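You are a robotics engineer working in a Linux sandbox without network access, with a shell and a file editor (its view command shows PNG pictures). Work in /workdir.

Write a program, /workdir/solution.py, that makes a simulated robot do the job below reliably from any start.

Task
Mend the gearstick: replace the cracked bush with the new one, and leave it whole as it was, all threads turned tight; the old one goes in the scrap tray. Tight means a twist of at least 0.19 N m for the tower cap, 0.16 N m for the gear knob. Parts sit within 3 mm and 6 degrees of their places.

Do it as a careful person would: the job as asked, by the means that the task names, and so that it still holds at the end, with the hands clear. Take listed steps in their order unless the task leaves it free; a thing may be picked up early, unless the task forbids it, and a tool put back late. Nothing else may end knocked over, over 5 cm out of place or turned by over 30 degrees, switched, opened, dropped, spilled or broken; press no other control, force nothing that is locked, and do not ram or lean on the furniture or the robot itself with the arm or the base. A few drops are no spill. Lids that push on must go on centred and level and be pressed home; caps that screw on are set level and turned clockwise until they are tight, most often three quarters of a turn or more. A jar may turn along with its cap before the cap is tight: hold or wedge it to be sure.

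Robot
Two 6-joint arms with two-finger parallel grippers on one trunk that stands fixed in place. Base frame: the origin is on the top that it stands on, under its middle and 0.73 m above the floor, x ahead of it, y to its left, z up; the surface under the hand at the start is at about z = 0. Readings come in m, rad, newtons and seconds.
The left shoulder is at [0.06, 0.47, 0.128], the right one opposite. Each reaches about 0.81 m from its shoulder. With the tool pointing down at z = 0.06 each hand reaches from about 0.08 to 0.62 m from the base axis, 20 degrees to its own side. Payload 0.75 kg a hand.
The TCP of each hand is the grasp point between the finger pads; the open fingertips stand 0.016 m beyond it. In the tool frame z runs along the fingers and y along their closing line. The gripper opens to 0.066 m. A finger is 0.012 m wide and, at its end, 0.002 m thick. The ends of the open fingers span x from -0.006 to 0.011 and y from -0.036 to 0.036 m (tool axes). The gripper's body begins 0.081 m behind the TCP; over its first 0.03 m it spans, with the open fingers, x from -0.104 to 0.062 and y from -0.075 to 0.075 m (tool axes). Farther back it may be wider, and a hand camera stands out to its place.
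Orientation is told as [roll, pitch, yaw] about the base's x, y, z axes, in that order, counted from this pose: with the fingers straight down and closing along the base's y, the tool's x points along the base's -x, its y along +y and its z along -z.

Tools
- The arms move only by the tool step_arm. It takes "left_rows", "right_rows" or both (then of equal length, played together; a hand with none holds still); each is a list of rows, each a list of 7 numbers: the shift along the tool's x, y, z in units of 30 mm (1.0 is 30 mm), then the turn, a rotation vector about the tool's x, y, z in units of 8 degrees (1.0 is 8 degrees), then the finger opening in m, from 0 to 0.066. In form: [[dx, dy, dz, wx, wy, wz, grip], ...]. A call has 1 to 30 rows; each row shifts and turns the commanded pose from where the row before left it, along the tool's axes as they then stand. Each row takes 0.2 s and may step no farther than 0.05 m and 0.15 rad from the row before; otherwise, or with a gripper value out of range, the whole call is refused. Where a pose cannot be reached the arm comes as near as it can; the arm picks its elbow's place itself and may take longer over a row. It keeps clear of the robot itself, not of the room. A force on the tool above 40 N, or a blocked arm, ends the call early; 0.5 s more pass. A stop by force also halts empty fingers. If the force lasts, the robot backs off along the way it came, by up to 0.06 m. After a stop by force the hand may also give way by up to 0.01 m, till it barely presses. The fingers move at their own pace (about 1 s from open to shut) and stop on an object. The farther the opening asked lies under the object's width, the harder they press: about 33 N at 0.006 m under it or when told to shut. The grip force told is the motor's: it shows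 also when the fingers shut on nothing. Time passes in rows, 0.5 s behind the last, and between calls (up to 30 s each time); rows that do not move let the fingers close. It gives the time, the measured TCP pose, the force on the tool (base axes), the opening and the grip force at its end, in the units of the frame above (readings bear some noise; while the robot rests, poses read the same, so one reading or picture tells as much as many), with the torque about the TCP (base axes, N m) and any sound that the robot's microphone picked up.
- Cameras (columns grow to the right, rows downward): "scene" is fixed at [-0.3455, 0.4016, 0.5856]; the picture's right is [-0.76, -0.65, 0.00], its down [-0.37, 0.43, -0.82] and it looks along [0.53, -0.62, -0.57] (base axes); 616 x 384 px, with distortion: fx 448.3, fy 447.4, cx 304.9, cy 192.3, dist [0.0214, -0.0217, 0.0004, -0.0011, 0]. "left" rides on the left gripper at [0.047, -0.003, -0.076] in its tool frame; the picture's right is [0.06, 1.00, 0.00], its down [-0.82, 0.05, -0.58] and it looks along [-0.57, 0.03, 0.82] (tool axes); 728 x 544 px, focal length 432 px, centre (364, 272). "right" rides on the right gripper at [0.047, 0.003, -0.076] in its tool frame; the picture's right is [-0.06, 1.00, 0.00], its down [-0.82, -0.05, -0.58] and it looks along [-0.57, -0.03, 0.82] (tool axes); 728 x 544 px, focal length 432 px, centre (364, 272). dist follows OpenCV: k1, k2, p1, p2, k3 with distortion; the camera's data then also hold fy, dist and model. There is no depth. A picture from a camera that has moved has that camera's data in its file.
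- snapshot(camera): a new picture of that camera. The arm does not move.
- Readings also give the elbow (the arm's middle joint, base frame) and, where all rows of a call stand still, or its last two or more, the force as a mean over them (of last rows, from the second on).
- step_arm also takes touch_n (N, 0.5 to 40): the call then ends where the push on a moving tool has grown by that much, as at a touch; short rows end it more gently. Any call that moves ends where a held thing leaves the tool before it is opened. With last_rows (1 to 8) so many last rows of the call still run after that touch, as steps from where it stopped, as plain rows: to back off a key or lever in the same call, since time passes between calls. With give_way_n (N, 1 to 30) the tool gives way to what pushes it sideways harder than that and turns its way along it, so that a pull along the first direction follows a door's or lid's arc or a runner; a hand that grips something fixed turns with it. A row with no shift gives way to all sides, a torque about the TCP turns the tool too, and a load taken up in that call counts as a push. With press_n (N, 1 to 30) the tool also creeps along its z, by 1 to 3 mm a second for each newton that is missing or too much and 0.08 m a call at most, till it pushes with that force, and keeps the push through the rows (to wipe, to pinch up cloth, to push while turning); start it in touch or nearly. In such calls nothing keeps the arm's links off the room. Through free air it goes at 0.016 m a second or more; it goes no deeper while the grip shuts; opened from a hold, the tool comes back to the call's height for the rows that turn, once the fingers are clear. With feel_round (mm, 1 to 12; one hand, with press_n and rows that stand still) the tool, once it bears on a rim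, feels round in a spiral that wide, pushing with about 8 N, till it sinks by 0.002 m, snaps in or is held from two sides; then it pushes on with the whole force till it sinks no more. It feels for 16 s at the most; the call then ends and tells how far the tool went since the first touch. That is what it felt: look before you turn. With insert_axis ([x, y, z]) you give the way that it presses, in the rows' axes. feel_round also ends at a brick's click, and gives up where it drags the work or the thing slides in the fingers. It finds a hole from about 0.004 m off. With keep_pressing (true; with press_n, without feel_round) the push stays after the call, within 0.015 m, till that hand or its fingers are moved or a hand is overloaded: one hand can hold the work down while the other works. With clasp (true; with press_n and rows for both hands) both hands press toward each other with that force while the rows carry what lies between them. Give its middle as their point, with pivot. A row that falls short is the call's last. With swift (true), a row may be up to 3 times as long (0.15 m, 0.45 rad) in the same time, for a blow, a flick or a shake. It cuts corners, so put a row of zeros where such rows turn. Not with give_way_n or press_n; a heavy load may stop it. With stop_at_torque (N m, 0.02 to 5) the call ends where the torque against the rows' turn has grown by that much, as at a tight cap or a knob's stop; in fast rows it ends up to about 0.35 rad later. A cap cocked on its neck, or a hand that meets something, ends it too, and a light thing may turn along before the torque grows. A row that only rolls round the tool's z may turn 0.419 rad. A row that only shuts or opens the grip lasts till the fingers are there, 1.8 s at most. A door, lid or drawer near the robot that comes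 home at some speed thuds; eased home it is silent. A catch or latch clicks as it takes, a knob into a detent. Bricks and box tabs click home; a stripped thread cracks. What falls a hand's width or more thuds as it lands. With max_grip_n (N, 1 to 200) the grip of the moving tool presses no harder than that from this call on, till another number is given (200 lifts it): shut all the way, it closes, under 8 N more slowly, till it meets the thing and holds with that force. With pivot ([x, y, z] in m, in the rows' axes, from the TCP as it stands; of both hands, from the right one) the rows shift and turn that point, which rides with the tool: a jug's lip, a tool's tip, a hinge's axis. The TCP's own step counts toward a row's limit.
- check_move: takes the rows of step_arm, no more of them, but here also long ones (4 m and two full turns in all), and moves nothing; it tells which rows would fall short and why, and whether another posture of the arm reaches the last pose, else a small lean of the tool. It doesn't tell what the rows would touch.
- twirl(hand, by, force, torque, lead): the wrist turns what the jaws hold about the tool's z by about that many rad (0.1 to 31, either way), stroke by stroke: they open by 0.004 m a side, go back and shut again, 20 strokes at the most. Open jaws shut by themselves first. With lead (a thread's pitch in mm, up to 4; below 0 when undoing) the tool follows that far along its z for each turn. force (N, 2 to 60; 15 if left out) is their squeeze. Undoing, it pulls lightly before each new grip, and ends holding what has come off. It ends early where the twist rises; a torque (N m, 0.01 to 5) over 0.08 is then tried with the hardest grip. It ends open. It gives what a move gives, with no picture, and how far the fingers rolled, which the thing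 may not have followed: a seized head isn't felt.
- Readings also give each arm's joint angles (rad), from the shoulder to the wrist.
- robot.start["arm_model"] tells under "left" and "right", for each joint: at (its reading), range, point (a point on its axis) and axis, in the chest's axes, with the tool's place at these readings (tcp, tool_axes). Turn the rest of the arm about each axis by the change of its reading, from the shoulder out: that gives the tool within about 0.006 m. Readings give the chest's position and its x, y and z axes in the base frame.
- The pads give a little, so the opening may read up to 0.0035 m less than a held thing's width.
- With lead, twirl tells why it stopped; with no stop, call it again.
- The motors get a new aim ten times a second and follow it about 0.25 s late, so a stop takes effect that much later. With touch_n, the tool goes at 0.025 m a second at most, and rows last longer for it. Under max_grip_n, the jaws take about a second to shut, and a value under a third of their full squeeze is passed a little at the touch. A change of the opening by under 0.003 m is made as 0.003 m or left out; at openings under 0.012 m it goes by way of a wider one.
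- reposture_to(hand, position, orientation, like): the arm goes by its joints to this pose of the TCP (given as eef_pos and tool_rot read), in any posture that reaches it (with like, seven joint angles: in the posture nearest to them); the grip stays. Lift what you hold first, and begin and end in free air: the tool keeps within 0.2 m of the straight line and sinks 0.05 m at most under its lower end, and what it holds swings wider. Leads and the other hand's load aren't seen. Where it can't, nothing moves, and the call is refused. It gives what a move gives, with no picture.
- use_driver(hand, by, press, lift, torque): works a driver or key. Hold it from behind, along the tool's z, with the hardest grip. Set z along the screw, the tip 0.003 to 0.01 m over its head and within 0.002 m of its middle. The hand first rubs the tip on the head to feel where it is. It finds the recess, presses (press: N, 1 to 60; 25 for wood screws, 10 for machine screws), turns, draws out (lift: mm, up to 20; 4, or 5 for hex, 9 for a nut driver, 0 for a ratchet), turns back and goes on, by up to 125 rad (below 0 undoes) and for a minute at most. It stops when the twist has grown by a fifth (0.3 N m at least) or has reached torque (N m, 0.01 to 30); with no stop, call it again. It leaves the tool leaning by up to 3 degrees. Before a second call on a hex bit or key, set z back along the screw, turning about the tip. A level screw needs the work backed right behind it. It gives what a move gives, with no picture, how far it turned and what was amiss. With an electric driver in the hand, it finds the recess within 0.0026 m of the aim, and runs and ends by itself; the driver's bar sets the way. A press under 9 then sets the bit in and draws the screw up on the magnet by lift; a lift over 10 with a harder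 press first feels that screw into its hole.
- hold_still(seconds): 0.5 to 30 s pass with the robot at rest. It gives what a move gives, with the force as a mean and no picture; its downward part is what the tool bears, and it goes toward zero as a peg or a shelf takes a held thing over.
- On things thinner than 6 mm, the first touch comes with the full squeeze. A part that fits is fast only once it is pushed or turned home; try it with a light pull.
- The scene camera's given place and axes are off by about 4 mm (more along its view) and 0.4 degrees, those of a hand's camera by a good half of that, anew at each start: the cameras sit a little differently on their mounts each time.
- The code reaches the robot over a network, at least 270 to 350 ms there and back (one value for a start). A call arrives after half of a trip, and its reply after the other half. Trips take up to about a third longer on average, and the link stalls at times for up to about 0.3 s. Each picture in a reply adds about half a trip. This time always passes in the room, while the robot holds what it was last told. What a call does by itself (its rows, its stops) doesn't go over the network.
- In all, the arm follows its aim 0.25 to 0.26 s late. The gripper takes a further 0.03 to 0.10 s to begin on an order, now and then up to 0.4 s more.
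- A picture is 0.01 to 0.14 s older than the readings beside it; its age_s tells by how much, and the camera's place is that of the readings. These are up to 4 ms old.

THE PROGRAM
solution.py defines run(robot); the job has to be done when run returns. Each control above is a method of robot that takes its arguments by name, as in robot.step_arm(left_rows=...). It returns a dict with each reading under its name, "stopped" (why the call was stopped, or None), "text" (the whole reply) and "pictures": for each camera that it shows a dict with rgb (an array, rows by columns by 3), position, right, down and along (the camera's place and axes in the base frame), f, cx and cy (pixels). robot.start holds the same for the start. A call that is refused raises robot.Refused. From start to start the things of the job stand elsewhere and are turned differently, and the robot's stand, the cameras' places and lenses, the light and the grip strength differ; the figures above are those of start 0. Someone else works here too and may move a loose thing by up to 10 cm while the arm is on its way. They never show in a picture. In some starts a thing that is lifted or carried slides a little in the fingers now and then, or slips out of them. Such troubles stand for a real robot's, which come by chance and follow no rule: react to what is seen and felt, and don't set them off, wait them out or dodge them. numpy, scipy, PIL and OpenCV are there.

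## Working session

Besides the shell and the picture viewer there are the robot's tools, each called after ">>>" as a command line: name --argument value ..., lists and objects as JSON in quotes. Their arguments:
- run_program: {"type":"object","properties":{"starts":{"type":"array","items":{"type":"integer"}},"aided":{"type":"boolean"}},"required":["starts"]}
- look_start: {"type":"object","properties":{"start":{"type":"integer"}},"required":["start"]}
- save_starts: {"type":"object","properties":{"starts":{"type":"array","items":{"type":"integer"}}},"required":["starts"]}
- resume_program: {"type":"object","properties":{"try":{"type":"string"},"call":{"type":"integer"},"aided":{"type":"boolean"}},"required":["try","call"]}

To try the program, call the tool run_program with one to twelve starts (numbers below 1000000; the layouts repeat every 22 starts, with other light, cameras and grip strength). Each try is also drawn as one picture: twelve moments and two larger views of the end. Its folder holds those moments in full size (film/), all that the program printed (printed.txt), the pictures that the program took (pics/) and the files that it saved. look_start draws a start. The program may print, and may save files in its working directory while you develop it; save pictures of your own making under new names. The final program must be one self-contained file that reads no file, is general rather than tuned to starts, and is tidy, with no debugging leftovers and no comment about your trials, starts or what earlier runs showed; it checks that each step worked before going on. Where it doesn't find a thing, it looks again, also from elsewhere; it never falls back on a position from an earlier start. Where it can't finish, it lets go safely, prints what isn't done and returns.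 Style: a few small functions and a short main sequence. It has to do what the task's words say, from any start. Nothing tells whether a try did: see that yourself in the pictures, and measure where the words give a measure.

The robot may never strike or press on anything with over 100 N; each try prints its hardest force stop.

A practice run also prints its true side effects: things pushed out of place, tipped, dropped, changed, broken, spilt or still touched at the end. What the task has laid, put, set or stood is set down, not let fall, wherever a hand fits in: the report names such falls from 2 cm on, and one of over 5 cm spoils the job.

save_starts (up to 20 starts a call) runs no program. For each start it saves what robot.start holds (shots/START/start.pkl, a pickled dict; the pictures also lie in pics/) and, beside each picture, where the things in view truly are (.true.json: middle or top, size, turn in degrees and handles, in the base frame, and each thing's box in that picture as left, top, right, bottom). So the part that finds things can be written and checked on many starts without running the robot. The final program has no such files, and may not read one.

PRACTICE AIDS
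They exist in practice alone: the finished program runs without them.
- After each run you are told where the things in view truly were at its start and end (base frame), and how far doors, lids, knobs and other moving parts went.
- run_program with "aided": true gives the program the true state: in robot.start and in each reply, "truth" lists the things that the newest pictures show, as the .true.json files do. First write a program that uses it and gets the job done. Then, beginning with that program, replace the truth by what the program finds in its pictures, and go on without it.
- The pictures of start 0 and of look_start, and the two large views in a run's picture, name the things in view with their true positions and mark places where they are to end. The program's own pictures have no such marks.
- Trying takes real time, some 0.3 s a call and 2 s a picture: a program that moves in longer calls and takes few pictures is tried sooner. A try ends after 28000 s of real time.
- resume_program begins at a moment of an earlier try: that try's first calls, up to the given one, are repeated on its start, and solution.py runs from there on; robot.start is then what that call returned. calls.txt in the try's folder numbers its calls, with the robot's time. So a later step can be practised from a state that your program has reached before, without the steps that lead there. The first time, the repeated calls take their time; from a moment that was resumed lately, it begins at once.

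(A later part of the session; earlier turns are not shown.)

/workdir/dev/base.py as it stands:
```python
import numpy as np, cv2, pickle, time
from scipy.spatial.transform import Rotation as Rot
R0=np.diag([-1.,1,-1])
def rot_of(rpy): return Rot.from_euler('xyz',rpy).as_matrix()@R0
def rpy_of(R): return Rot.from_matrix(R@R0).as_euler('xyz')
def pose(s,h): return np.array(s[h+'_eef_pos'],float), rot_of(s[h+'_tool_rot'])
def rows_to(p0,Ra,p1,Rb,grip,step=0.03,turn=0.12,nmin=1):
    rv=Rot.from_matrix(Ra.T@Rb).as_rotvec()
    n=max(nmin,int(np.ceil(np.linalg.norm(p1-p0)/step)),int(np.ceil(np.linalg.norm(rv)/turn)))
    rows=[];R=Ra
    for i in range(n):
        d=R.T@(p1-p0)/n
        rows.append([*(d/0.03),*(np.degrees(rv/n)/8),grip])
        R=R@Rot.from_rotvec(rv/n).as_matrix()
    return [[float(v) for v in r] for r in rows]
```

View /workdir/pics/m.png

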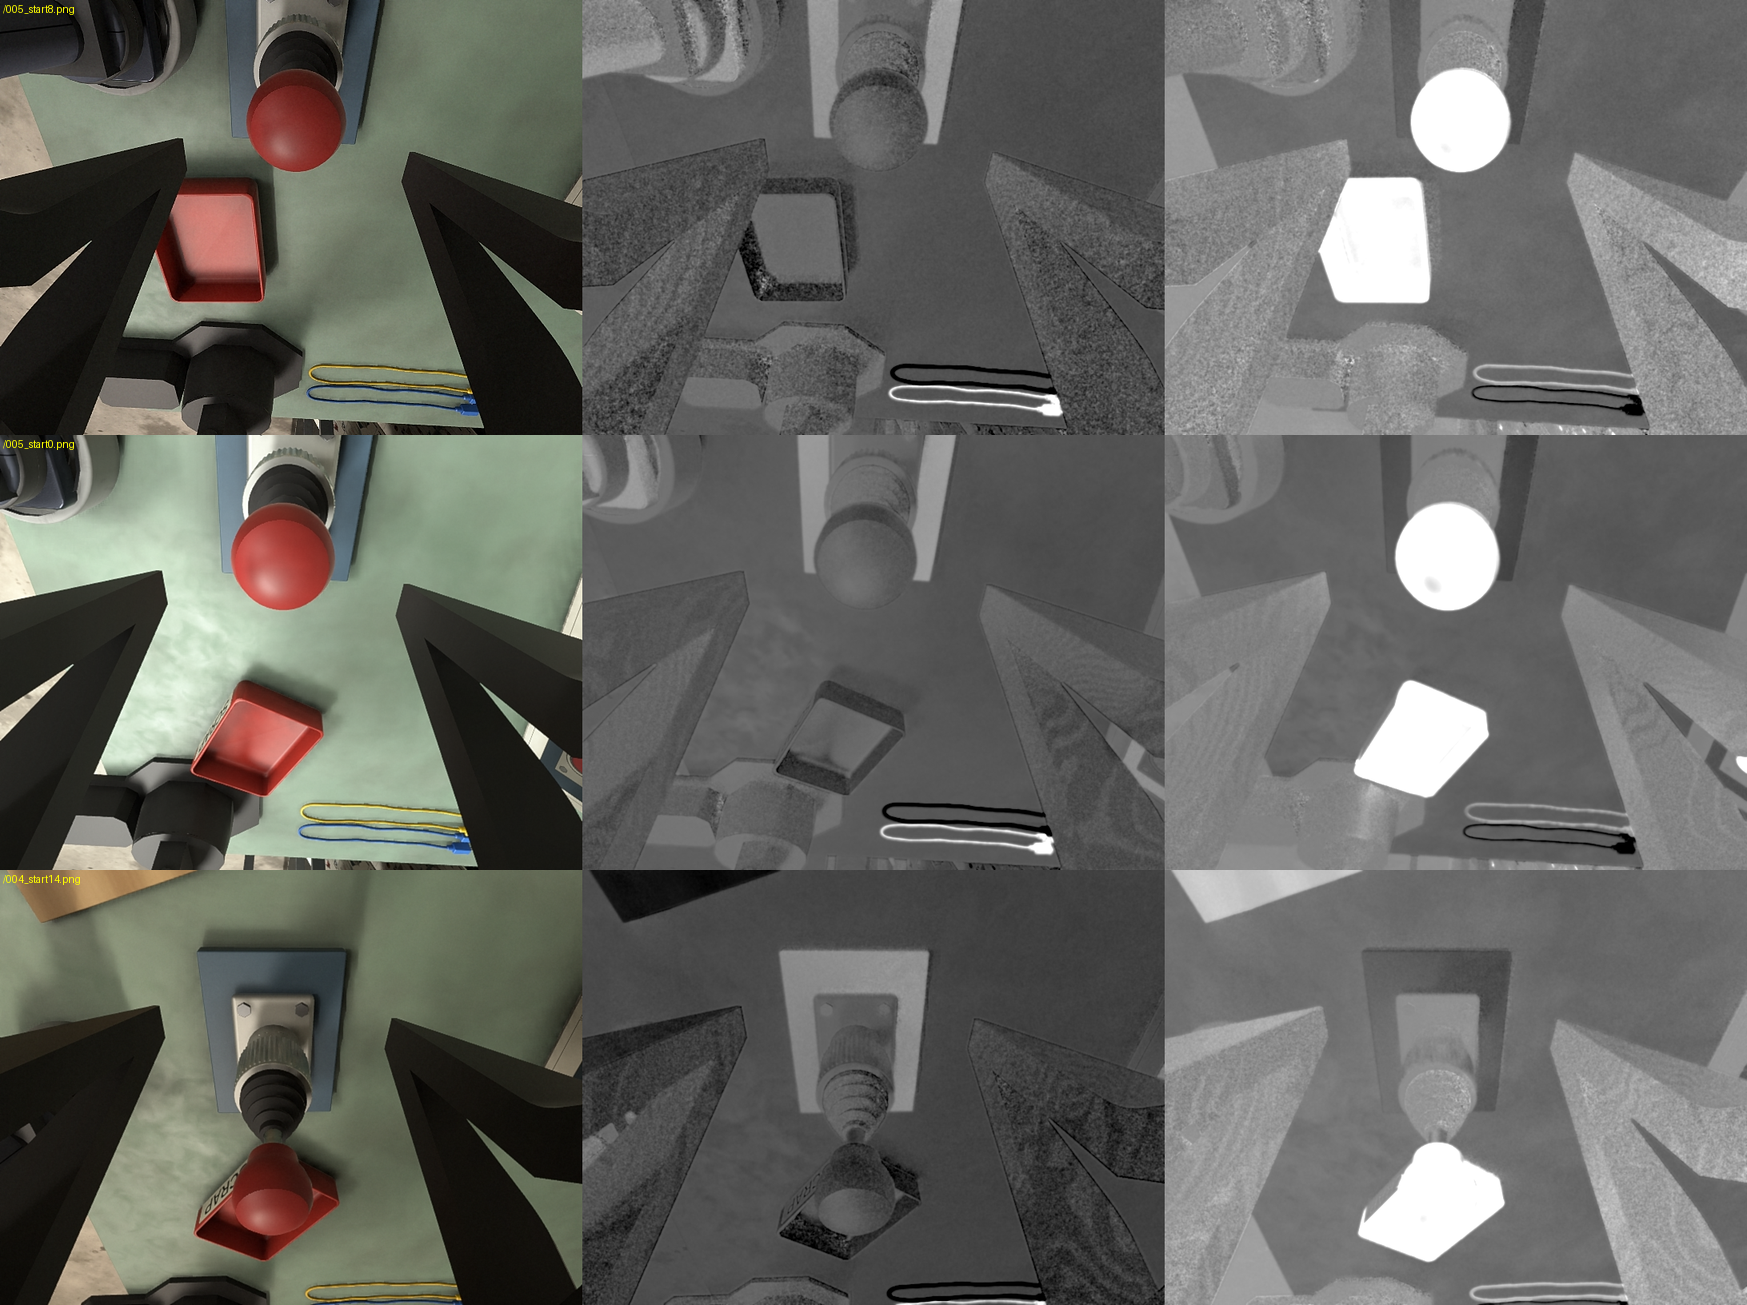

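```bash
cd /workdir; cat > dev/plate2.py <<'E'
import sys; sys.path.insert(0,'dev')
from base import *
from scipy.optimize import least_squares
from scipy.ndimage import map_coordinates, gaussian_filter
from PIL import Image
np.set_printoptions(precision=2,suppress=True,linewidth=200)
F=432.3;CX=364;CY=272
def cam_of(pic):
    C=np.array([pic['right'],pic['down'],pic['along']]).T
    return np.array(pic['position']), Rot.from_matrix(C).as_matrix()
def proj(P,c,C):
    q=(P-c)@C
    return q[...,:2]/q[...,2:]*F+[CX-.5,CY-.5]
def chroma(rgb):
    f=gaussian_filter(rgb.astype(float),(0.7,0.7,0))+4
    b,r=np.log(f[...,2]/f[...,1]), np.log(f[...,0]/f[...,1])
    return b,r
def plate_pts(rgb):
    b,r=chroma(rgb)
    g=rgb[...,1]
    tab=(r<-0.03)&(b<-0.03)&(g>50)
    b0,r0=np.median(b[tab]),np.median(r[tab])
    m=((b-b0>0.2)&(b-b0<0.6)&(r-r0<0.03)&(g>15)).astype(np.uint8)
    m=cv2.morphologyEx(m,cv2.MORPH_OPEN,np.ones((3,3)))
    n,lab,st,_=cv2.connectedComponentsWithStats(m)
    m=np.isin(lab,[k for k in range(1,n) if st[k,4]>600]).astype(np.uint8)
    cs,_=cv2.findContours(m,cv2.RETR_EXTERNAL,cv2.CHAIN_APPROX_NONE)
    pts=np.vstack([c[:,0] for c in cs]).astype(float)
    sm=gaussian_filter(m.astype(float),2)
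    gy,gx=np.gradient(sm)
    nrm=-np.stack([gx[pts[:,1].astype(int),pts[:,0].astype(int)],gy[pts[:,1].astype(int),pts[:,0].astype(int)]],1)
    nrm/=np.linalg.norm(nrm,axis=1,keepdims=True)+1e-9
    S=gaussian_filter((rgb[...,2]+4.)-np.exp(b0)*(rgb[...,1]+4.),0.7)
    t=np.arange(-4,4.01,0.25)
    L=pts[:,None]+t[None,:,None]*nrm[:,None]
    samp=lambda A,L: map_coordinates(A,[L[...,1],L[...,0]],order=1,cval=9)
    v=samp(S,L)
    o=pts+5*nrm
    ok=(abs(samp(b,o)-b0)<0.07)&(abs(samp(r,o)-r0)<0.09)
    d=-np.diff(v,axis=1); d=np.clip(d,0,None)**2
    off=(d*(t[1:]+t[:-1])/2).sum(1)/(d.sum(1)+1e-9)
    return (pts+off[:,None]*nrm)[ok]
def hull_dist(pts,P):
    H=P[cv2.convexHull(P.astype(np.float32),returnPoints=False)[:,0]]
    e=np.roll(H,-1,0)-H; n=np.stack([e[:,1],-e[:,0]],1); n/=np.linalg.norm(n,axis=1,keepdims=True)
    return ((pts[:,None]-H[None])*n[None]).sum(2).max(1)
def box(g,h): return np.array([[x,y,z] for x in(-.055,.055) for y in (-.075,.075) for z in (0,h)])+[g[0],g[1],0]
def fit(pic,g,h=0.012):
    c,C=cam_of(pic); pts=plate_pts(pic['rgb']); B=box(g,h)
    tcp=c+C@np.array([0,0.005,0.09])
    def cam(x):
        D=Rot.from_rotvec(x[3:]).as_matrix(); return tcp+x[:3]+D@(c-tcp),D@C
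    def res(x): return np.r_[hull_dist(pts,proj(B,*cam(x))),x[:3]/0.03,x[3:]/0.2]
    r=least_squares(res,np.zeros(6),loss='soft_l1',f_scale=5,x_scale=0.01)
    r=least_squares(res,r.x,loss='cauchy',f_scale=0.7,x_scale=0.01)
    cov=np.linalg.inv(r.jac.T@r.jac)*0.3**2*10
    return r.x,np.median(abs(r.fun[:-6])),len(pts),np.sqrt(np.diag(cov)),cam(r.x),pts
if __name__=='__main__':
  for run,g in [('005_start8',[0.13,-0.015]),('005_start0',[0.18,-0.015])]:
    log=pickle.load(open(f'runs/{run}/log.pkl','rb'))
    for k,(s,r) in enumerate(log):
        pic=r['pictures']['left']
        try: x,e,n,sd,cam,pts=fit(pic,g)
        except Exception as ex: continue
        print(k,s['left_eef_pos'],s['left_tool_rot'][2],'d mm',x[:3]*1e3,'deg',np.degrees(x[3:]),'err %.2f'%e,n,'sd',sd[:3]*1e3,np.degrees(sd[3:]), ['%.2f'%fit(pic,g,h)[1] for h in (0.01,0.014)])
E
python3 dev/plate2.py
```

```text
0 [0.2778, 0.1987, 0.2392] -0.998 d mm [ 3.87 -2.36  1.85] deg [-12.36   2.06   2.88] err 0.19 34 sd [26.49 28.98 28.61] [4.39 5.72 1.18] ['0.19', '0.20']
1 [0.1276, 0.0914, 0.2202] -1.564 d mm [ 0.22 14.24 -0.4 ] deg [-2.25  1.96 -0.15] err 0.12 404 sd [2.1  0.93 0.44] [0.24 0.52 0.09] ['0.11', '0.12']
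2 [0.134, 0.0356, 0.2209] -1.569 d mm [-0.63  7.42  1.37] deg [-1.16  1.69  0.01] err 0.11 653 sd [1.09 0.54 0.22] [0.14 0.27 0.04] ['0.11', '0.11']
3 [0.1312, -0.0165, 0.2246] -1.578 d mm [-1.79  5.17  1.49] deg [-0.77  1.29 -0.04] err 0.10 388 sd [1.72 1.52 0.19] [0.35 0.42 0.07] ['0.10', '0.10']
4 [0.1303, -0.0171, 0.2242] -1.004 d mm [-2.12  1.52  0.81] deg [-0.21  1.44 -0.14] err 0.10 315 sd [3.06 2.03 0.22] [0.49 0.77 0.11] ['0.10', '0.10']
5 [0.1299, -0.0178, 0.2186] -0.499 d mm [-1.33  0.48  0.97] deg [-0.25  1.65 -0.11] err 0.09 403 sd [1.47 2.04 0.13] [0.5  0.37 0.11] ['0.09', '0.09']
6 [0.1289, -0.0147, 0.2248] -2.19 d mm [133.66  -9.39 -18.06] deg [ 2.24 30.65 -1.49] err 0.22 313 sd [1.49 5.86 3.87] [1.1  0.79 0.6 ] ['0.21', '0.17']
7 [0.1281, -0.0132, 0.2269] -1.585 d mm [-1.92  4.35  1.65] deg [-0.56  1.29 -0.01] err 0.09 403 sd [2.08 1.48 0.19] [0.33 0.51 0.06] ['0.09', '0.09']
8 [0.1291, -0.017, 0.1993] -1.576 d mm [-2.92  4.15  1.49] deg [-0.65  0.98  0.05] err 0.09 392 sd [19.76  2.77  0.83] [0.29 5.5  0.07] ['0.09', '0.09']
9 [0.1293, -0.0151, 0.1695] -1.567 d mm [-2.51  3.07  1.17] deg [-0.5   1.12  0.19] err 0.10 457 sd [15.76  2.7   0.72] [0.21 5.08 0.05] ['0.10', '0.10']
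10 [0.1291, -0.0109, 0.2358] -1.566 d mm [-2.2   5.24  1.38] deg [-0.71  1.24 -0.08] err 0.10 384 sd [2.02 1.63 0.21] [0.36 0.48 0.07] ['0.10', '0.10']
11 [0.1624, 0.1509, 0.2296] -1.562 d mm [ 6.14 17.57 -6.13] deg [-3.14  3.52  0.18] err 0.14 220 sd [4.76 1.67 2.43] [0.47 1.21 0.1 ] ['0.14', '0.15']
12 [0.1653, 0.1552, 0.1076] -1.568 d mm [-1.8  -0.12 -0.05] deg [-0.19  1.6   0.9 ] err 0.13 209 sd [ 4.55 27.51 25.27] [5.43 1.08 0.84] ['0.13', '0.13']
13 [0.1655, 0.1277, 0.0542] -1.574 d mm [-13.69  29.28  50.52] deg [7.56 0.15 2.74] err 0.11 224 sd [1.34 1.41 2.54] [0.62 0.67 0.15] ['0.11', '0.11']
14 [0.1643, 0.1877, 0.0987] -1.573 d mm [-2.43 -0.09 -0.2 ] deg [-0.24  1.33  0.95] err 0.09 186 sd [ 4.92 27.82 25.45] [5.01 1.02 0.87] ['0.09', '0.09']
15 [0.232, 0.1389, 0.0994] -2.591 d mm [68.36  0.7  -0.57] deg [ 2.97 11.64 -4.66] err 0.10 55 sd [16.51 25.68 28.32] [3.65 4.59 5.29] ['0.10', '0.10']
16 [0.2183, 0.1201, 0.0745] -2.608 d mm [15.18 -1.97 -1.89] deg [ 1.48  4.55 -2.22] err 0.10 50 sd [ 9.16 21.14 26.14] [4.37 6.77 6.11] ['0.10', '0.10']
17 [0.2139, 0.1256, 0.0676] -2.598 d mm [ 2.84 -3.74 -1.56] deg [ 1.1   1.95 -1.67] err 0.11 51 sd [25.93 22.61 23.4 ] [4.64 8.2  6.33] ['0.11', '0.11']
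18 [0.2131, 0.1265, 0.0667] -2.599 d mm [ -6.06  12.41 -51.06] deg [-15.56  10.43  -1.56] err 4.65 42 sd [30.22 33.91 20.95] [4.49 8.51 9.  ] ['4.88', '4.75']
19 [0.2122, 0.1265, 0.1132] -1.574 d mm [-16.6  -87.92 -98.3 ] deg [-24.87 -81.98 -16.91] err 0.15 137 sd [0.29 0.31 0.11] [0.37 0.58 0.29] ['0.21', '0.15']
20 [0.1173, 0.1486, 0.1251] -0.803 d mm [-14.67   2.57 -87.7 ] deg [ -9.13 -37.57  -9.56] err 0.15 173 sd [40.38 21.24 16.54] [4.44 0.69 5.26] ['0.15', '0.14']
0 [0.2798, 0.1991, 0.2391] -0.993 d mm [ 0.   -6.18  3.64] deg [ -6.86  -8.49 -31.59] err 0.10 3 sd [28.46 32.36 29.77] [ 36.22 114.7   62.87] ['0.10', '0.10']
1 [0.1783, 0.0908, 0.2201] -1.563 d mm [ 2.83 11.71 -6.81] deg [-1.89  1.34  0.69] err 0.10 483 sd [1.82 0.84 0.44] [0.23 0.46 0.09] ['0.10', '0.10']
2 [0.181, 0.0358, 0.2204] -1.585 d mm [  70.65  -16.26 -200.35] deg [ 5.73 65.58 -1.22] err 0.42 787 sd [11.91  0.24 10.92] [0.12 3.46 0.16] ['0.68', '0.65']
3 [0.1814, -0.0158, 0.2255] -1.576 d mm [  30.59   15.67 -251.56] deg [-26.99  26.42   2.35] err 10.89 921 sd [0.38 0.12 0.24] [0.03 0.55 0.19] ['13.08', '3.72']
4 [0.1795, -0.0179, 0.2259] -0.998 d mm [  -2.69   11.61 -181.93] deg [ 30.09  22.62 -21.53] err 5.06 857 sd [0.39 0.69 0.19] [0.43 0.34 0.21] ['5.06', '5.06']
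5 [0.1809, -0.0175, 0.2203] -0.499 d mm [ 2.95  3.24 -5.7 ] deg [0.06 1.3  0.73] err 0.05 373 sd [1.58 2.5  0.15] [0.63 0.4  0.12] ['0.05', '0.05']
6 [0.1792, -0.0145, 0.2223] -2.187 d mm [ 106.44  -81.58 -139.03] deg [ 18.48  50.74 -15.04] err 0.62 240 sd [16.66 12.58 54.27] [16.96 15.43 10.82] ['0.56', '0.15']
7 [0.1788, -0.0128, 0.2257] -1.587 d mm [ -26.33   12.89 -258.87] deg [-26.66  -2.84  18.82] err 8.69 947 sd [2.84 1.45 0.91] [0.47 0.67 2.33] ['9.18', '8.47']
8 [0.1803, -0.0182, 0.199] -1.571 d mm [ -26.64   19.76 -234.52] deg [-24.44  -3.22  18.9 ] err 8.60 925 sd [2.76 1.57 0.1 ] [1.02 0.53 2.29] ['10.18', '8.59']
9 [0.1795, -0.0156, 0.1712] -1.569 d mm [  46.37   30.73 -166.91] deg [ 0.48 67.84  0.9 ] err 0.10 464 sd [0.48 0.08 0.38] [0.33 0.2  0.15] ['0.10', '0.10']
10 [0.1781, -0.0102, 0.2362] -1.569 d mm [ -26.3     9.81 -267.38] deg [-27.14  -3.01  17.32] err 8.06 890 sd [4.36 9.31 0.39] [7.17 4.96 0.62] ['12.97', '7.90']
11 [0.1166, 0.2554, 0.226] -1.568 d mm [-27.78  18.12 -35.86] deg [-2.79 -8.33 -0.42] err 0.11 171 sd [6.15 5.27 3.37] [0.61 1.65 0.3 ] ['0.11', '0.11']
12 [0.1169, 0.2638, 0.1073] -1.569 d mm [213.47 -21.24 -57.52] deg [ -3.01 117.49   2.7 ] err 0.20 122 sd [16.19 13.28  3.98] [2.15 1.   0.84] ['0.20', '0.18']
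13 [0.1194, 0.2415, 0.0593] -1.571 d mm [-1.48  0.   -1.46] deg [-0.43  0.63  0.44] err 0.28 21 sd [23.81 28.46 23.98] [7.77 8.62 7.72] ['0.28', '0.29']
14 [0.1136, 0.293, 0.0845] -1.571 d mm [-1.13  0.   -0.94] deg [-0.34  0.52  0.41] err 0.20 19 sd [23.69 28.46 25.26] [8.38 8.12 7.09] ['0.20', '0.19']
19 [0.163, 0.2435, 0.1136] -1.588 d mm [ 8.22 -0.07  2.52] deg [0.28 5.33 1.65] err 0.10 139 sd [11.42 27.99 25.87] [4.2  2.84 1.61] ['0.10', '0.10']
20 [0.0695, 0.2642, 0.123] -0.785 d mm [-11.98  18.27  -1.55] deg [ 0.3  -0.31  1.51] err 0.17 165 sd [5.89 3.29 9.36] [1.15 0.91 1.28] ['0.17', '0.18']
```

```bash
cd /workdir; cat > dev/plate3.py <<'E'
import sys; sys.path.insert(0,'dev')
from plate2 import *
import plate2
g=[0.13,-0.015]
log=pickle.load(open(f'runs/005_start8/log.pkl','rb'))
ks=[1,2,3,4,5,7,8,9,10,11]
for h in (0.008,0.01,0.012,0.014):
    print('h',h)
    for k in (1,2,3,5,11):
        x,e,n,sd,cam,pts=fit(log[k][1]['pictures']['left'],g,h)
        print(k,x[:3]*1e3,np.degrees(x[3:]),'%.3f'%e)
pic=log[1][1]['pictures']['left']
x,e,n,sd,cam,pts=fit(pic,g)
im=cv2.resize(pic['rgb'],None,fx=5,fy=5,interpolation=cv2.INTER_CUBIC)
for p in pts: cv2.circle(im,tuple(np.round((p+.5)*5-.5).astype(int)),1,(255,255,0),-1)
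for p in proj(box(g,0.012),*cam): cv2.circle(im,tuple(np.round((p+.5)*5-.5).astype(int)),3,(255,0,0),-1)
for p in proj(np.array([[g[0],g[1],z] for z in (0.15,0.169,0.189)]),*cam): cv2.circle(im,tuple(np.round((p+.5)*5-.5).astype(int)),3,(0,255,0),-1)
Image.fromarray(im[500:2250,1300:2400]).save('pics/m.png')
E
python3 dev/plate3.py
```

```text
h 0.008
1 [-1.78 10.04 -3.65] [-1.48  1.48 -0.  ] 0.106
2 [-0.64  5.83 -2.55] [-0.85  1.69  0.02] 0.118
3 [-1.79  5.17 -2.51] [-0.77  1.29 -0.04] 0.102
5 [-1.33  0.48 -3.03] [-0.25  1.65 -0.11] 0.089
11 [-3.38 12.42 -5.02] [-1.86  1.14  0.24] 0.130
h 0.01
1 [-0.76 12.11 -2.01] [-1.86  1.72 -0.08] 0.107
2 [-0.63  6.63 -0.6 ] [-1.01  1.69  0.01] 0.114
3 [-1.79  5.17 -0.51] [-0.77  1.29 -0.04] 0.102
5 [-1.33  0.48 -1.03] [-0.25  1.65 -0.11] 0.089
11 [ 3.06 14.96 -5.99] [-2.56  2.74  0.21] 0.136
h 0.012
1 [ 0.22 14.24 -0.4 ] [-2.25  1.96 -0.15] 0.115
2 [-0.63  7.42  1.37] [-1.16  1.69  0.01] 0.112
3 [-1.79  5.17  1.49] [-0.77  1.29 -0.04] 0.102
5 [-1.33  0.48  0.97] [-0.25  1.65 -0.11] 0.089
11 [ 6.14 17.57 -6.13] [-3.14  3.52  0.18] 0.141
h 0.014
1 [ 1.07 16.36  1.2 ] [-2.63  2.16 -0.22] 0.123
2 [-0.62  8.25  3.33] [-1.32  1.69 -0.  ] 0.114
3 [-1.79  5.17  3.49] [-0.77  1.29 -0.04] 0.102
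5 [-1.33  0.48  2.97] [-0.25  1.65 -0.11] 0.089
11 [ 9.1  20.17 -6.36] [-3.73  4.28  0.16] 0.147
```

View /workdir/pics/m.png

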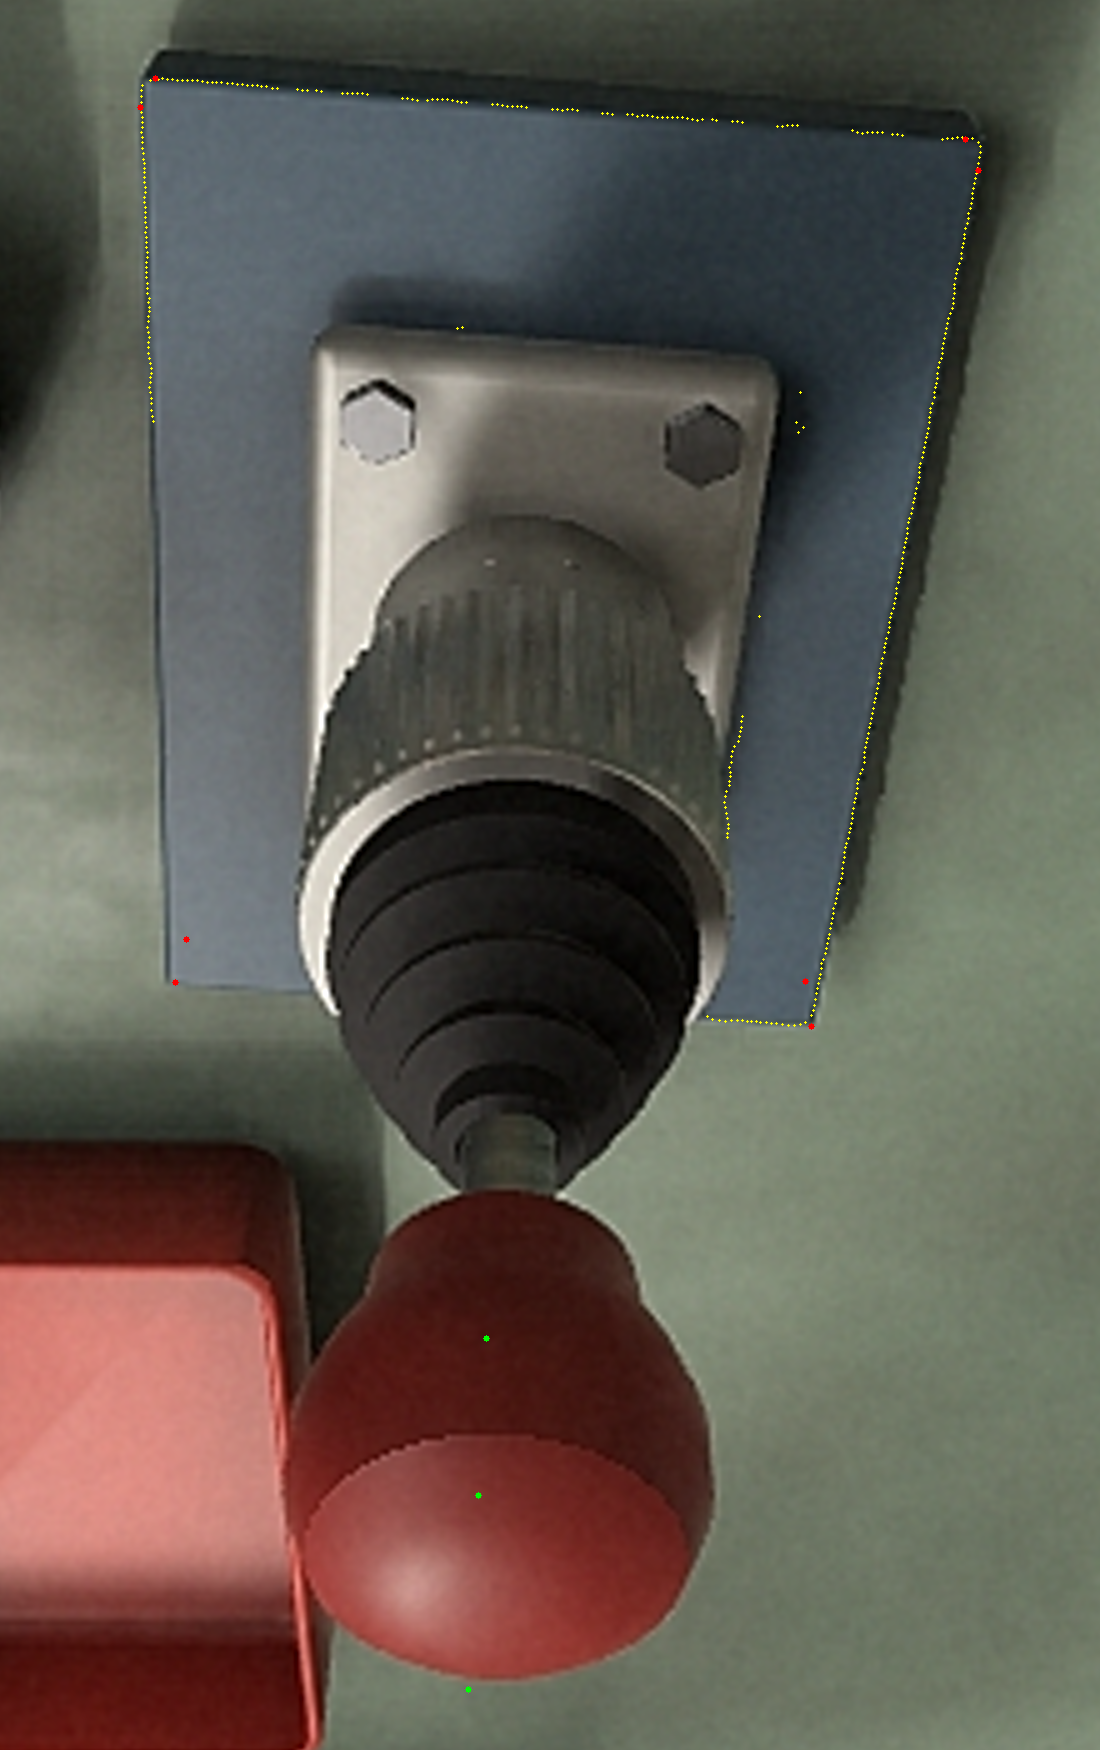

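```bash
cd /workdir; python3 - <<'E'
import re
s=open('dev/plate2.py').read()
s=s.replace("for z in (0,h)])","for z in (h,)])")
s=s.replace("ok=(abs(samp(b,o)-b0)<0.07)&(abs(samp(r,o)-r0)<0.09)","ok=(abs(samp(b,o)-b0)<0.3)&(samp(r,o)-r0<0.12)&(pts>3).all(1)&(pts<[724,540]).all(1)")
s=s.replace("    c,C=cam_of(pic); pts=plate_pts(pic['rgb']); B=box(g,h)\n","    c,C=cam_of(pic); pts=plate_pts(pic['rgb']); B=box(g,h)\n    pts=pts[abs(hull_dist(pts,proj(B,c,C)))<22]\n")
s=s.replace(", ['%.2f'%fit(pic,g,h)[1] for h in (0.01,0.014)]","")
s=s.replace("        print(k,","        if sd[:3].max()<0.01: print(k,")
open('dev/plate2.py','w').write(s)
E
python3 dev/plate2.py
```

```text
1 [0.1276, 0.0914, 0.2202] -1.564 d mm [-4.03  3.1   1.48] deg [-0.23  0.96  0.24] err 0.14 548 sd [2.13 0.8  0.39] [0.21 0.52 0.09]
2 [0.134, 0.0356, 0.2209] -1.569 d mm [0.31 3.14 1.61] deg [-0.33  1.92 -0.  ] err 0.22 845 sd [1.19 0.47 0.21] [0.13 0.3  0.05]
3 [0.1312, -0.0165, 0.2246] -1.578 d mm [-1.74  5.17  1.49] deg [-0.77  1.3  -0.04] err 0.11 406 sd [1.73 1.57 0.19] [0.36 0.43 0.07]
4 [0.1303, -0.0171, 0.2242] -1.004 d mm [-2.21  1.48  0.82] deg [-0.2   1.42 -0.14] err 0.11 341 sd [3.08 2.08 0.22] [0.5  0.78 0.11]
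5 [0.1299, -0.0178, 0.2186] -0.499 d mm [-1.39  0.56  0.97] deg [-0.27  1.64 -0.11] err 0.09 414 sd [1.51 2.03 0.13] [0.5  0.38 0.11]
6 [0.1289, -0.0147, 0.2248] -2.19 d mm [0.17 7.32 1.28] deg [-1.2   1.45  0.07] err 0.11 310 sd [4.23 2.47 0.46] [0.55 1.06 0.11]
7 [0.1281, -0.0132, 0.2269] -1.585 d mm [-2.16  4.42  1.64] deg [-0.58  1.24 -0.  ] err 0.10 439 sd [2.06 1.54 0.2 ] [0.35 0.5  0.07]
10 [0.1291, -0.0109, 0.2358] -1.566 d mm [-2.14  5.26  1.39] deg [-0.71  1.25 -0.08] err 0.12 444 sd [2.03 1.69 0.22] [0.37 0.48 0.07]
11 [0.1624, 0.1509, 0.2296] -1.562 d mm [-6.99  2.85  3.21] deg [-0.16  0.33  0.43] err 0.30 601 sd [1.67 0.62 0.86] [0.19 0.37 0.1 ]
13 [0.1655, 0.1277, 0.0542] -1.574 d mm [  14.3  -143.29  -91.24] deg [-25.14   3.54  -3.64] err 0.29 595 sd [0.09 3.49 0.45] [0.5  0.11 0.09]
15 [0.232, 0.1389, 0.0994] -2.591 d mm [-68.46  89.2   -4.89] deg [-24.26 -17.99  20.31] err 0.31 403 sd [2.05 0.62 2.56] [0.69 0.27 0.46]
1 [0.1783, 0.0908, 0.2201] -1.563 d mm [-2.35  0.72 -5.18] deg [0.14 0.04 1.09] err 0.09 457 sd [2.09 0.8  0.42] [0.22 0.53 0.1 ]
2 [0.181, 0.0358, 0.2204] -1.585 d mm [ 2.75  1.48 -5.5 ] deg [-0.14  1.2   0.87] err 0.10 637 sd [3.78 1.08 0.21] [0.29 0.99 0.07]
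4 [0.1795, -0.0179, 0.2259] -0.998 d mm [ 4.53  3.73 -5.82] deg [-0.28  1.53  0.64] err 0.05 295 sd [3.28 1.99 0.2 ] [0.49 0.84 0.11]
5 [0.1809, -0.0175, 0.2203] -0.499 d mm [ 2.87  3.24 -5.7 ] deg [0.06 1.27 0.73] err 0.06 385 sd [1.63 2.56 0.14] [0.64 0.42 0.12]
6 [0.1792, -0.0145, 0.2223] -2.187 d mm [ 4.06  3.61 -5.24] deg [-0.97  1.61  0.88] err 0.14 317 sd [5.89 2.86 0.83] [0.63 1.54 0.12]
11 [0.1166, 0.2554, 0.226] -1.568 d mm [-9.3  16.48 13.54] deg [0.32 0.63 1.12] err 0.14 362 sd [2.52 1.96 2.61] [0.45 0.37 0.23]
12 [0.1169, 0.2638, 0.1073] -1.569 d mm [-11.38  37.46  11.31] deg [-0.8   1.11  0.87] err 0.24 389 sd [1.59 1.34 1.4 ] [0.33 0.22 0.27]
13 [0.1194, 0.2415, 0.0593] -1.571 d mm [ -1.56  17.81 -51.09] deg [-14.69   1.32   0.1 ] err 0.20 293 sd [2.6  3.42 4.2 ] [1.08 0.24 0.66]
20 [0.0695, 0.2642, 0.123] -0.785 d mm [ 5.99 11.29 -8.89] deg [-1.09  1.77  0.12] err 0.19 371 sd [0.86 1.   1.05] [0.16 0.16 0.19]
```

```bash
cd /workdir; cat >> dev/base.py <<'E'
class Bot:
    def __init__(s,robot): s.r=robot; s.s=robot.start; s.log=[]; s.grip={'left':0.066,'right':0.066}
    def show(s,h,tag=''):
        r=s.s
        skip=('clock','left_','right_','chest','left joints allow','right joints allow')
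        extra=[l for l in r['text'].split('\n') if not l.startswith(skip)]
        print(tag,'t',r.get('clock'),'p',r[h+'_eef_pos'],'r',r[h+'_tool_rot'],'F',r[h+'_ft_force'],'M',r[h+'_moment'],'w',r[h+'_width'],r[h+'_finger_force'],'stop',r['stopped'],extra)
    def step(s,h,rows,tag='',**kw):
        while rows:
            s.s=s.r.step_arm(**{h+'_rows':rows[:30]},**kw); rows=rows[30:]
            s.show(h,tag)
            if s.s['stopped']: break
        return s.s
    def go(s,h,p1,rpy,grip=None,step=0.03,tag='',**kw):
        if grip is not None: s.grip[h]=grip
        p,R=pose(s.s,h)
        return s.step(h,rows_to(p,R,np.array(p1),rot_of(rpy),s.grip[h],step),tag or 'go %s'%np.round(p1,4),**kw)
    def rel(s,h,d,n=1,w=(0,0,0),grip=None,tag='',**kw):
        if grip is not None: s.grip[h]=grip
        return s.step(h,[[*[float(v)/0.03/n for v in d],*[float(np.degrees(v))/8/n for v in w],s.grip[h]]]*n,tag or 'rel %s %s'%(d,w),**kw)
    def call(s,name,**kw):
        s.s=getattr(s.r,name)(**kw); s.show(kw.get('hand','left'),name+str(kw)); return s.s
    def snap(s,h,tag=''):
        r=s.r.snapshot(camera=h); s.log.append((s.s,r,tag))
        if 'truth' in r:
            print('   truth',tag,'; '.join('%s %s y%s t%s'%(t['name'],t.get('centre'),t.get('yaw'),t.get('tilt')) for t in r['truth'] if any(k in t['name'] for k in ('bush','gaiter','cap','knob','spring','rod'))))
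        return r
    def save(s): pickle.dump(s.log,open('log.pkl','wb'))
E
cat dev/base.py > solution.py; cat >> solution.py <<'E'
def run(robot):
    b=Bot(robot); h='left'
    g=np.array([0.13,-0.015,0])+[0.0015,-0.003,-0.0015]
    Y=[0,0,-1.4]
    b.go(h,[0.25,0.1,0.24],Y)
    b.go(h,g+[0,0,0.225],Y)
    for i in range(2): b.rel(h,[0,0,0],2)
    for ax in range(3):
        d=np.zeros(3); d[ax]=0.001
        for i in range(5): b.rel(h,list(d))
        for i in range(5): b.rel(h,list(-d))
    b.go(h,g+[0,0,0.225],Y)
    b.go(h,g+[0,0,0.175],Y)
    b.go(h,g+[0,0,0.175],Y)
    b.snap(h)
    b.rel(h,[0,0,0],grip=0.0,max_grip_n=15)
    b.snap(h)
    b.call('twirl',hand=h,by=-6.0,force=25,lead=-1.5)
    b.snap(h)
    b.call('twirl',hand=h,by=6.0,force=25,lead=-1.5)
    b.snap(h)
    b.save()
E
```

```text
(no output)
```

>>> run_program --starts '[8]' --aided true

```text
start 8: the program ran to its end; ended at 117 s after 44 calls; force stops 0; side effects: none; picture: runs/006_start8/film.png
truly, at the start (base frame, m): gearstick middle [0.13, -0.015, 0.031], turned -90.0 degrees; gear lever rod middle [0.13, -0.015, 0.093], turned -90.0 degrees; new bush middle [0.164, 0.094, 0.016], turned -7.0 degrees; lever gaiter middle [0.13, -0.015, 0.113], turned -90.0 degrees; tower cap middle [0.13, -0.015, 0.077], turned -90.0 degrees; gear knob middle [0.13, -0.015, 0.169], turned -90.0 degrees; scrap tray top [0.047, -0.214, 0.004], turned 95.0 degrees; yellow plug middle [0.459, -0.46, 0.007], turned 90.0 degrees; yellow plug middle [0.459, -0.5, 0.007], turned 90.0 degrees; gearstick leaflet middle [0.506, -0.032, 0.133], turned -93.0 degrees; blue plug middle [0.459, -0.52, 0.007], turned 90.0 degrees; yellow test lead middle [0.303, -0.48, 0.003];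 blue plug middle [0.459, -0.56, 0.007], turned 90.0 degrees; blue test lead middle [0.303, -0.54, 0.003]; spare parts board middle [0.133, 0.223, 0.005], turned -101.0 degrees; scrap tray middle [0.047, -0.214, 0.018], turned -85.0 degrees
truly, at the end (base frame, m): gearstick middle [0.13, -0.015, 0.031], turned -90.0 degrees; gear lever rod middle [0.13, -0.015, 0.093], turned -90.0 degrees; new bush middle [0.164, 0.094, 0.016], turned -7.0 degrees; lever gaiter middle [0.13, -0.015, 0.113], turned -92.0 degrees; tower cap middle [0.13, -0.015, 0.077], turned -90.0 degrees; gear knob middle [0.13, -0.015, 0.17], turned 36.0 degrees; scrap tray top [0.047, -0.214, 0.004], turned 95.0 degrees; yellow plug middle [0.459, -0.46, 0.007], turned 90.0 degrees; yellow plug middle [0.459, -0.5, 0.007], turned 90.0 degrees; blue plug middle [0.459, -0.52, 0.007], turned 90.0 degrees; yellow test lead middle [0.303, -0.48, 0.003]; blue plug middle [0.459, -0.56, 0.007], turned 90.0 degrees; scrap tray middle [0.047, -0.214, 0.018], turned -85.0 degrees; blue test lead middle [0.303, -0.54, 0.003]; spare parts board middle [0.133, 0.223, 0.005], turned -101.0 degrees; gearstick leaflet middle [0.506, -0.032, 0.133], turned -93.0 degrees
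0.066 0.0 stop None []
rel [np.float64(-0.0), np.float64(-0.0), np.float64(-0.001)] (0, 0, 0) t 41.4 p [0.133, -0.0135, 0.2243] r [0.005, 0.001, -1.405] F [-0.7, 11.3, -6.7] M [-0.07, 0.04, -0.05] w 0.066 0.1 stop None []
go [ 0.1315 -0.018   0.2235] t 42.4 p [0.1331, -0.0177, 0.2264] r [0.003, -0.002, -1.396] F [-1.1, 15.9, -8.3] M [-0.08, -0.11, -0.08] w 0.066 0.2 stop None []
go [ 0.1315 -0.018   0.1735] t 43.7 p [0.1317, -0.0237, 0.1698] r [0.002, 0.007, -1.398] F [2.9, -17.0, 3.3] M [0.07, -0.06, 0.02] w 0.066 0.0 stop None []
go [ 0.1315 -0.018   0.1735] t 44.8 p [0.131, -0.0169, 0.1719] r [0.002, 0.005, -1.398] F [1.8, -15.4, 2.8] M [0.11, -0.07, 0.07] w 0.066 0.0 stop None []
   truth  gear lever rod [0.13, -0.015, 0.093] y-90.0 t0; new bush [0.164, 0.094, 0.016] y-7.0 t90; lever gaiter [0.13, -0.015, 0.113] y-90.0 t0; tower cap [0.13, -0.015, 0.077] y-90.0 t0; gear knob [0.13, -0.015, 0.169] y-90.0 t0
rel [0, 0, 0] (0, 0, 0) t 48.1 p [0.1292, -0.0156, 0.1715] r [-0.003, 0.002, -1.401] F [0.8, -4.0, 0.1] M [-0.12, -0.11, 0.03] w 0.0348 12.9 stop None []
   truth  gear lever rod [0.129, -0.015, 0.093] y-90.0 t1; new bush [0.164, 0.094, 0.016] y-7.0 t90; lever gaiter [0.13, -0.015, 0.113] y-90.0 t1; tower cap [0.13, -0.015, 0.077] y-90.0 t0; gear knob [0.129, -0.015, 0.169] y-90.0 t1
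twirl{'hand': 'left', 'by': -6.0, 'force': 25, 'lead': -1.5} t 111.6 p [0.1309, -0.0152, 0.2019] r [0.014, 0.005, 1.574] F [-1.5, 4.9, -6.4] M [-0.13, 0.07, -0.05] w 0.0655 0.0 stop the force on the tool changed by as much as was asked; the commanded pose is now the measured one ['stopped: the force on the tool changed by as much as was asked; the commanded pose is now the measured one', 'fingers rolled: -2.234', 'strokes: 5']
   truth  gear lever rod [0.13, -0.015, 0.093] y-90.0 t0; new bush [0.164, 0.094, 0.016] y-7.0 t90; lever gaiter [0.13, -0.015, 0.113] y-91.0 t0; tower cap [0.13, -0.015, 0.077] y-90.0 t0; gear knob [0.13, -0.015, 0.17] y36.0 t0
twirl{'hand': 'left', 'by': 6.0, 'force': 25, 'lead': -1.5} t 116.4 p [0.1317, -0.0152, 0.2041] r [0.01, 0.012, 1.574] F [1.1, -1.2, -2.3] M [-0.13, 0.06, -0.03] w 0.0 25.9 stop the jaws are shut, and hold nothing ['fingers rolled: 0.0', 'strokes: 0', 'stopped: the jaws are shut, and hold nothing']
   truth  gear lever rod [0.13, -0.015, 0.093] y-90.0 t0; new bush [0.164, 0.094, 0.016] y-7.0 t90; lever gaiter [0.13, -0.015, 0.113] y-92.0 t0; tower cap [0.13, -0.015, 0.077] y-90.0 t0; gear knob [0.13, -0.015, 0.17] y36.0 t0
```

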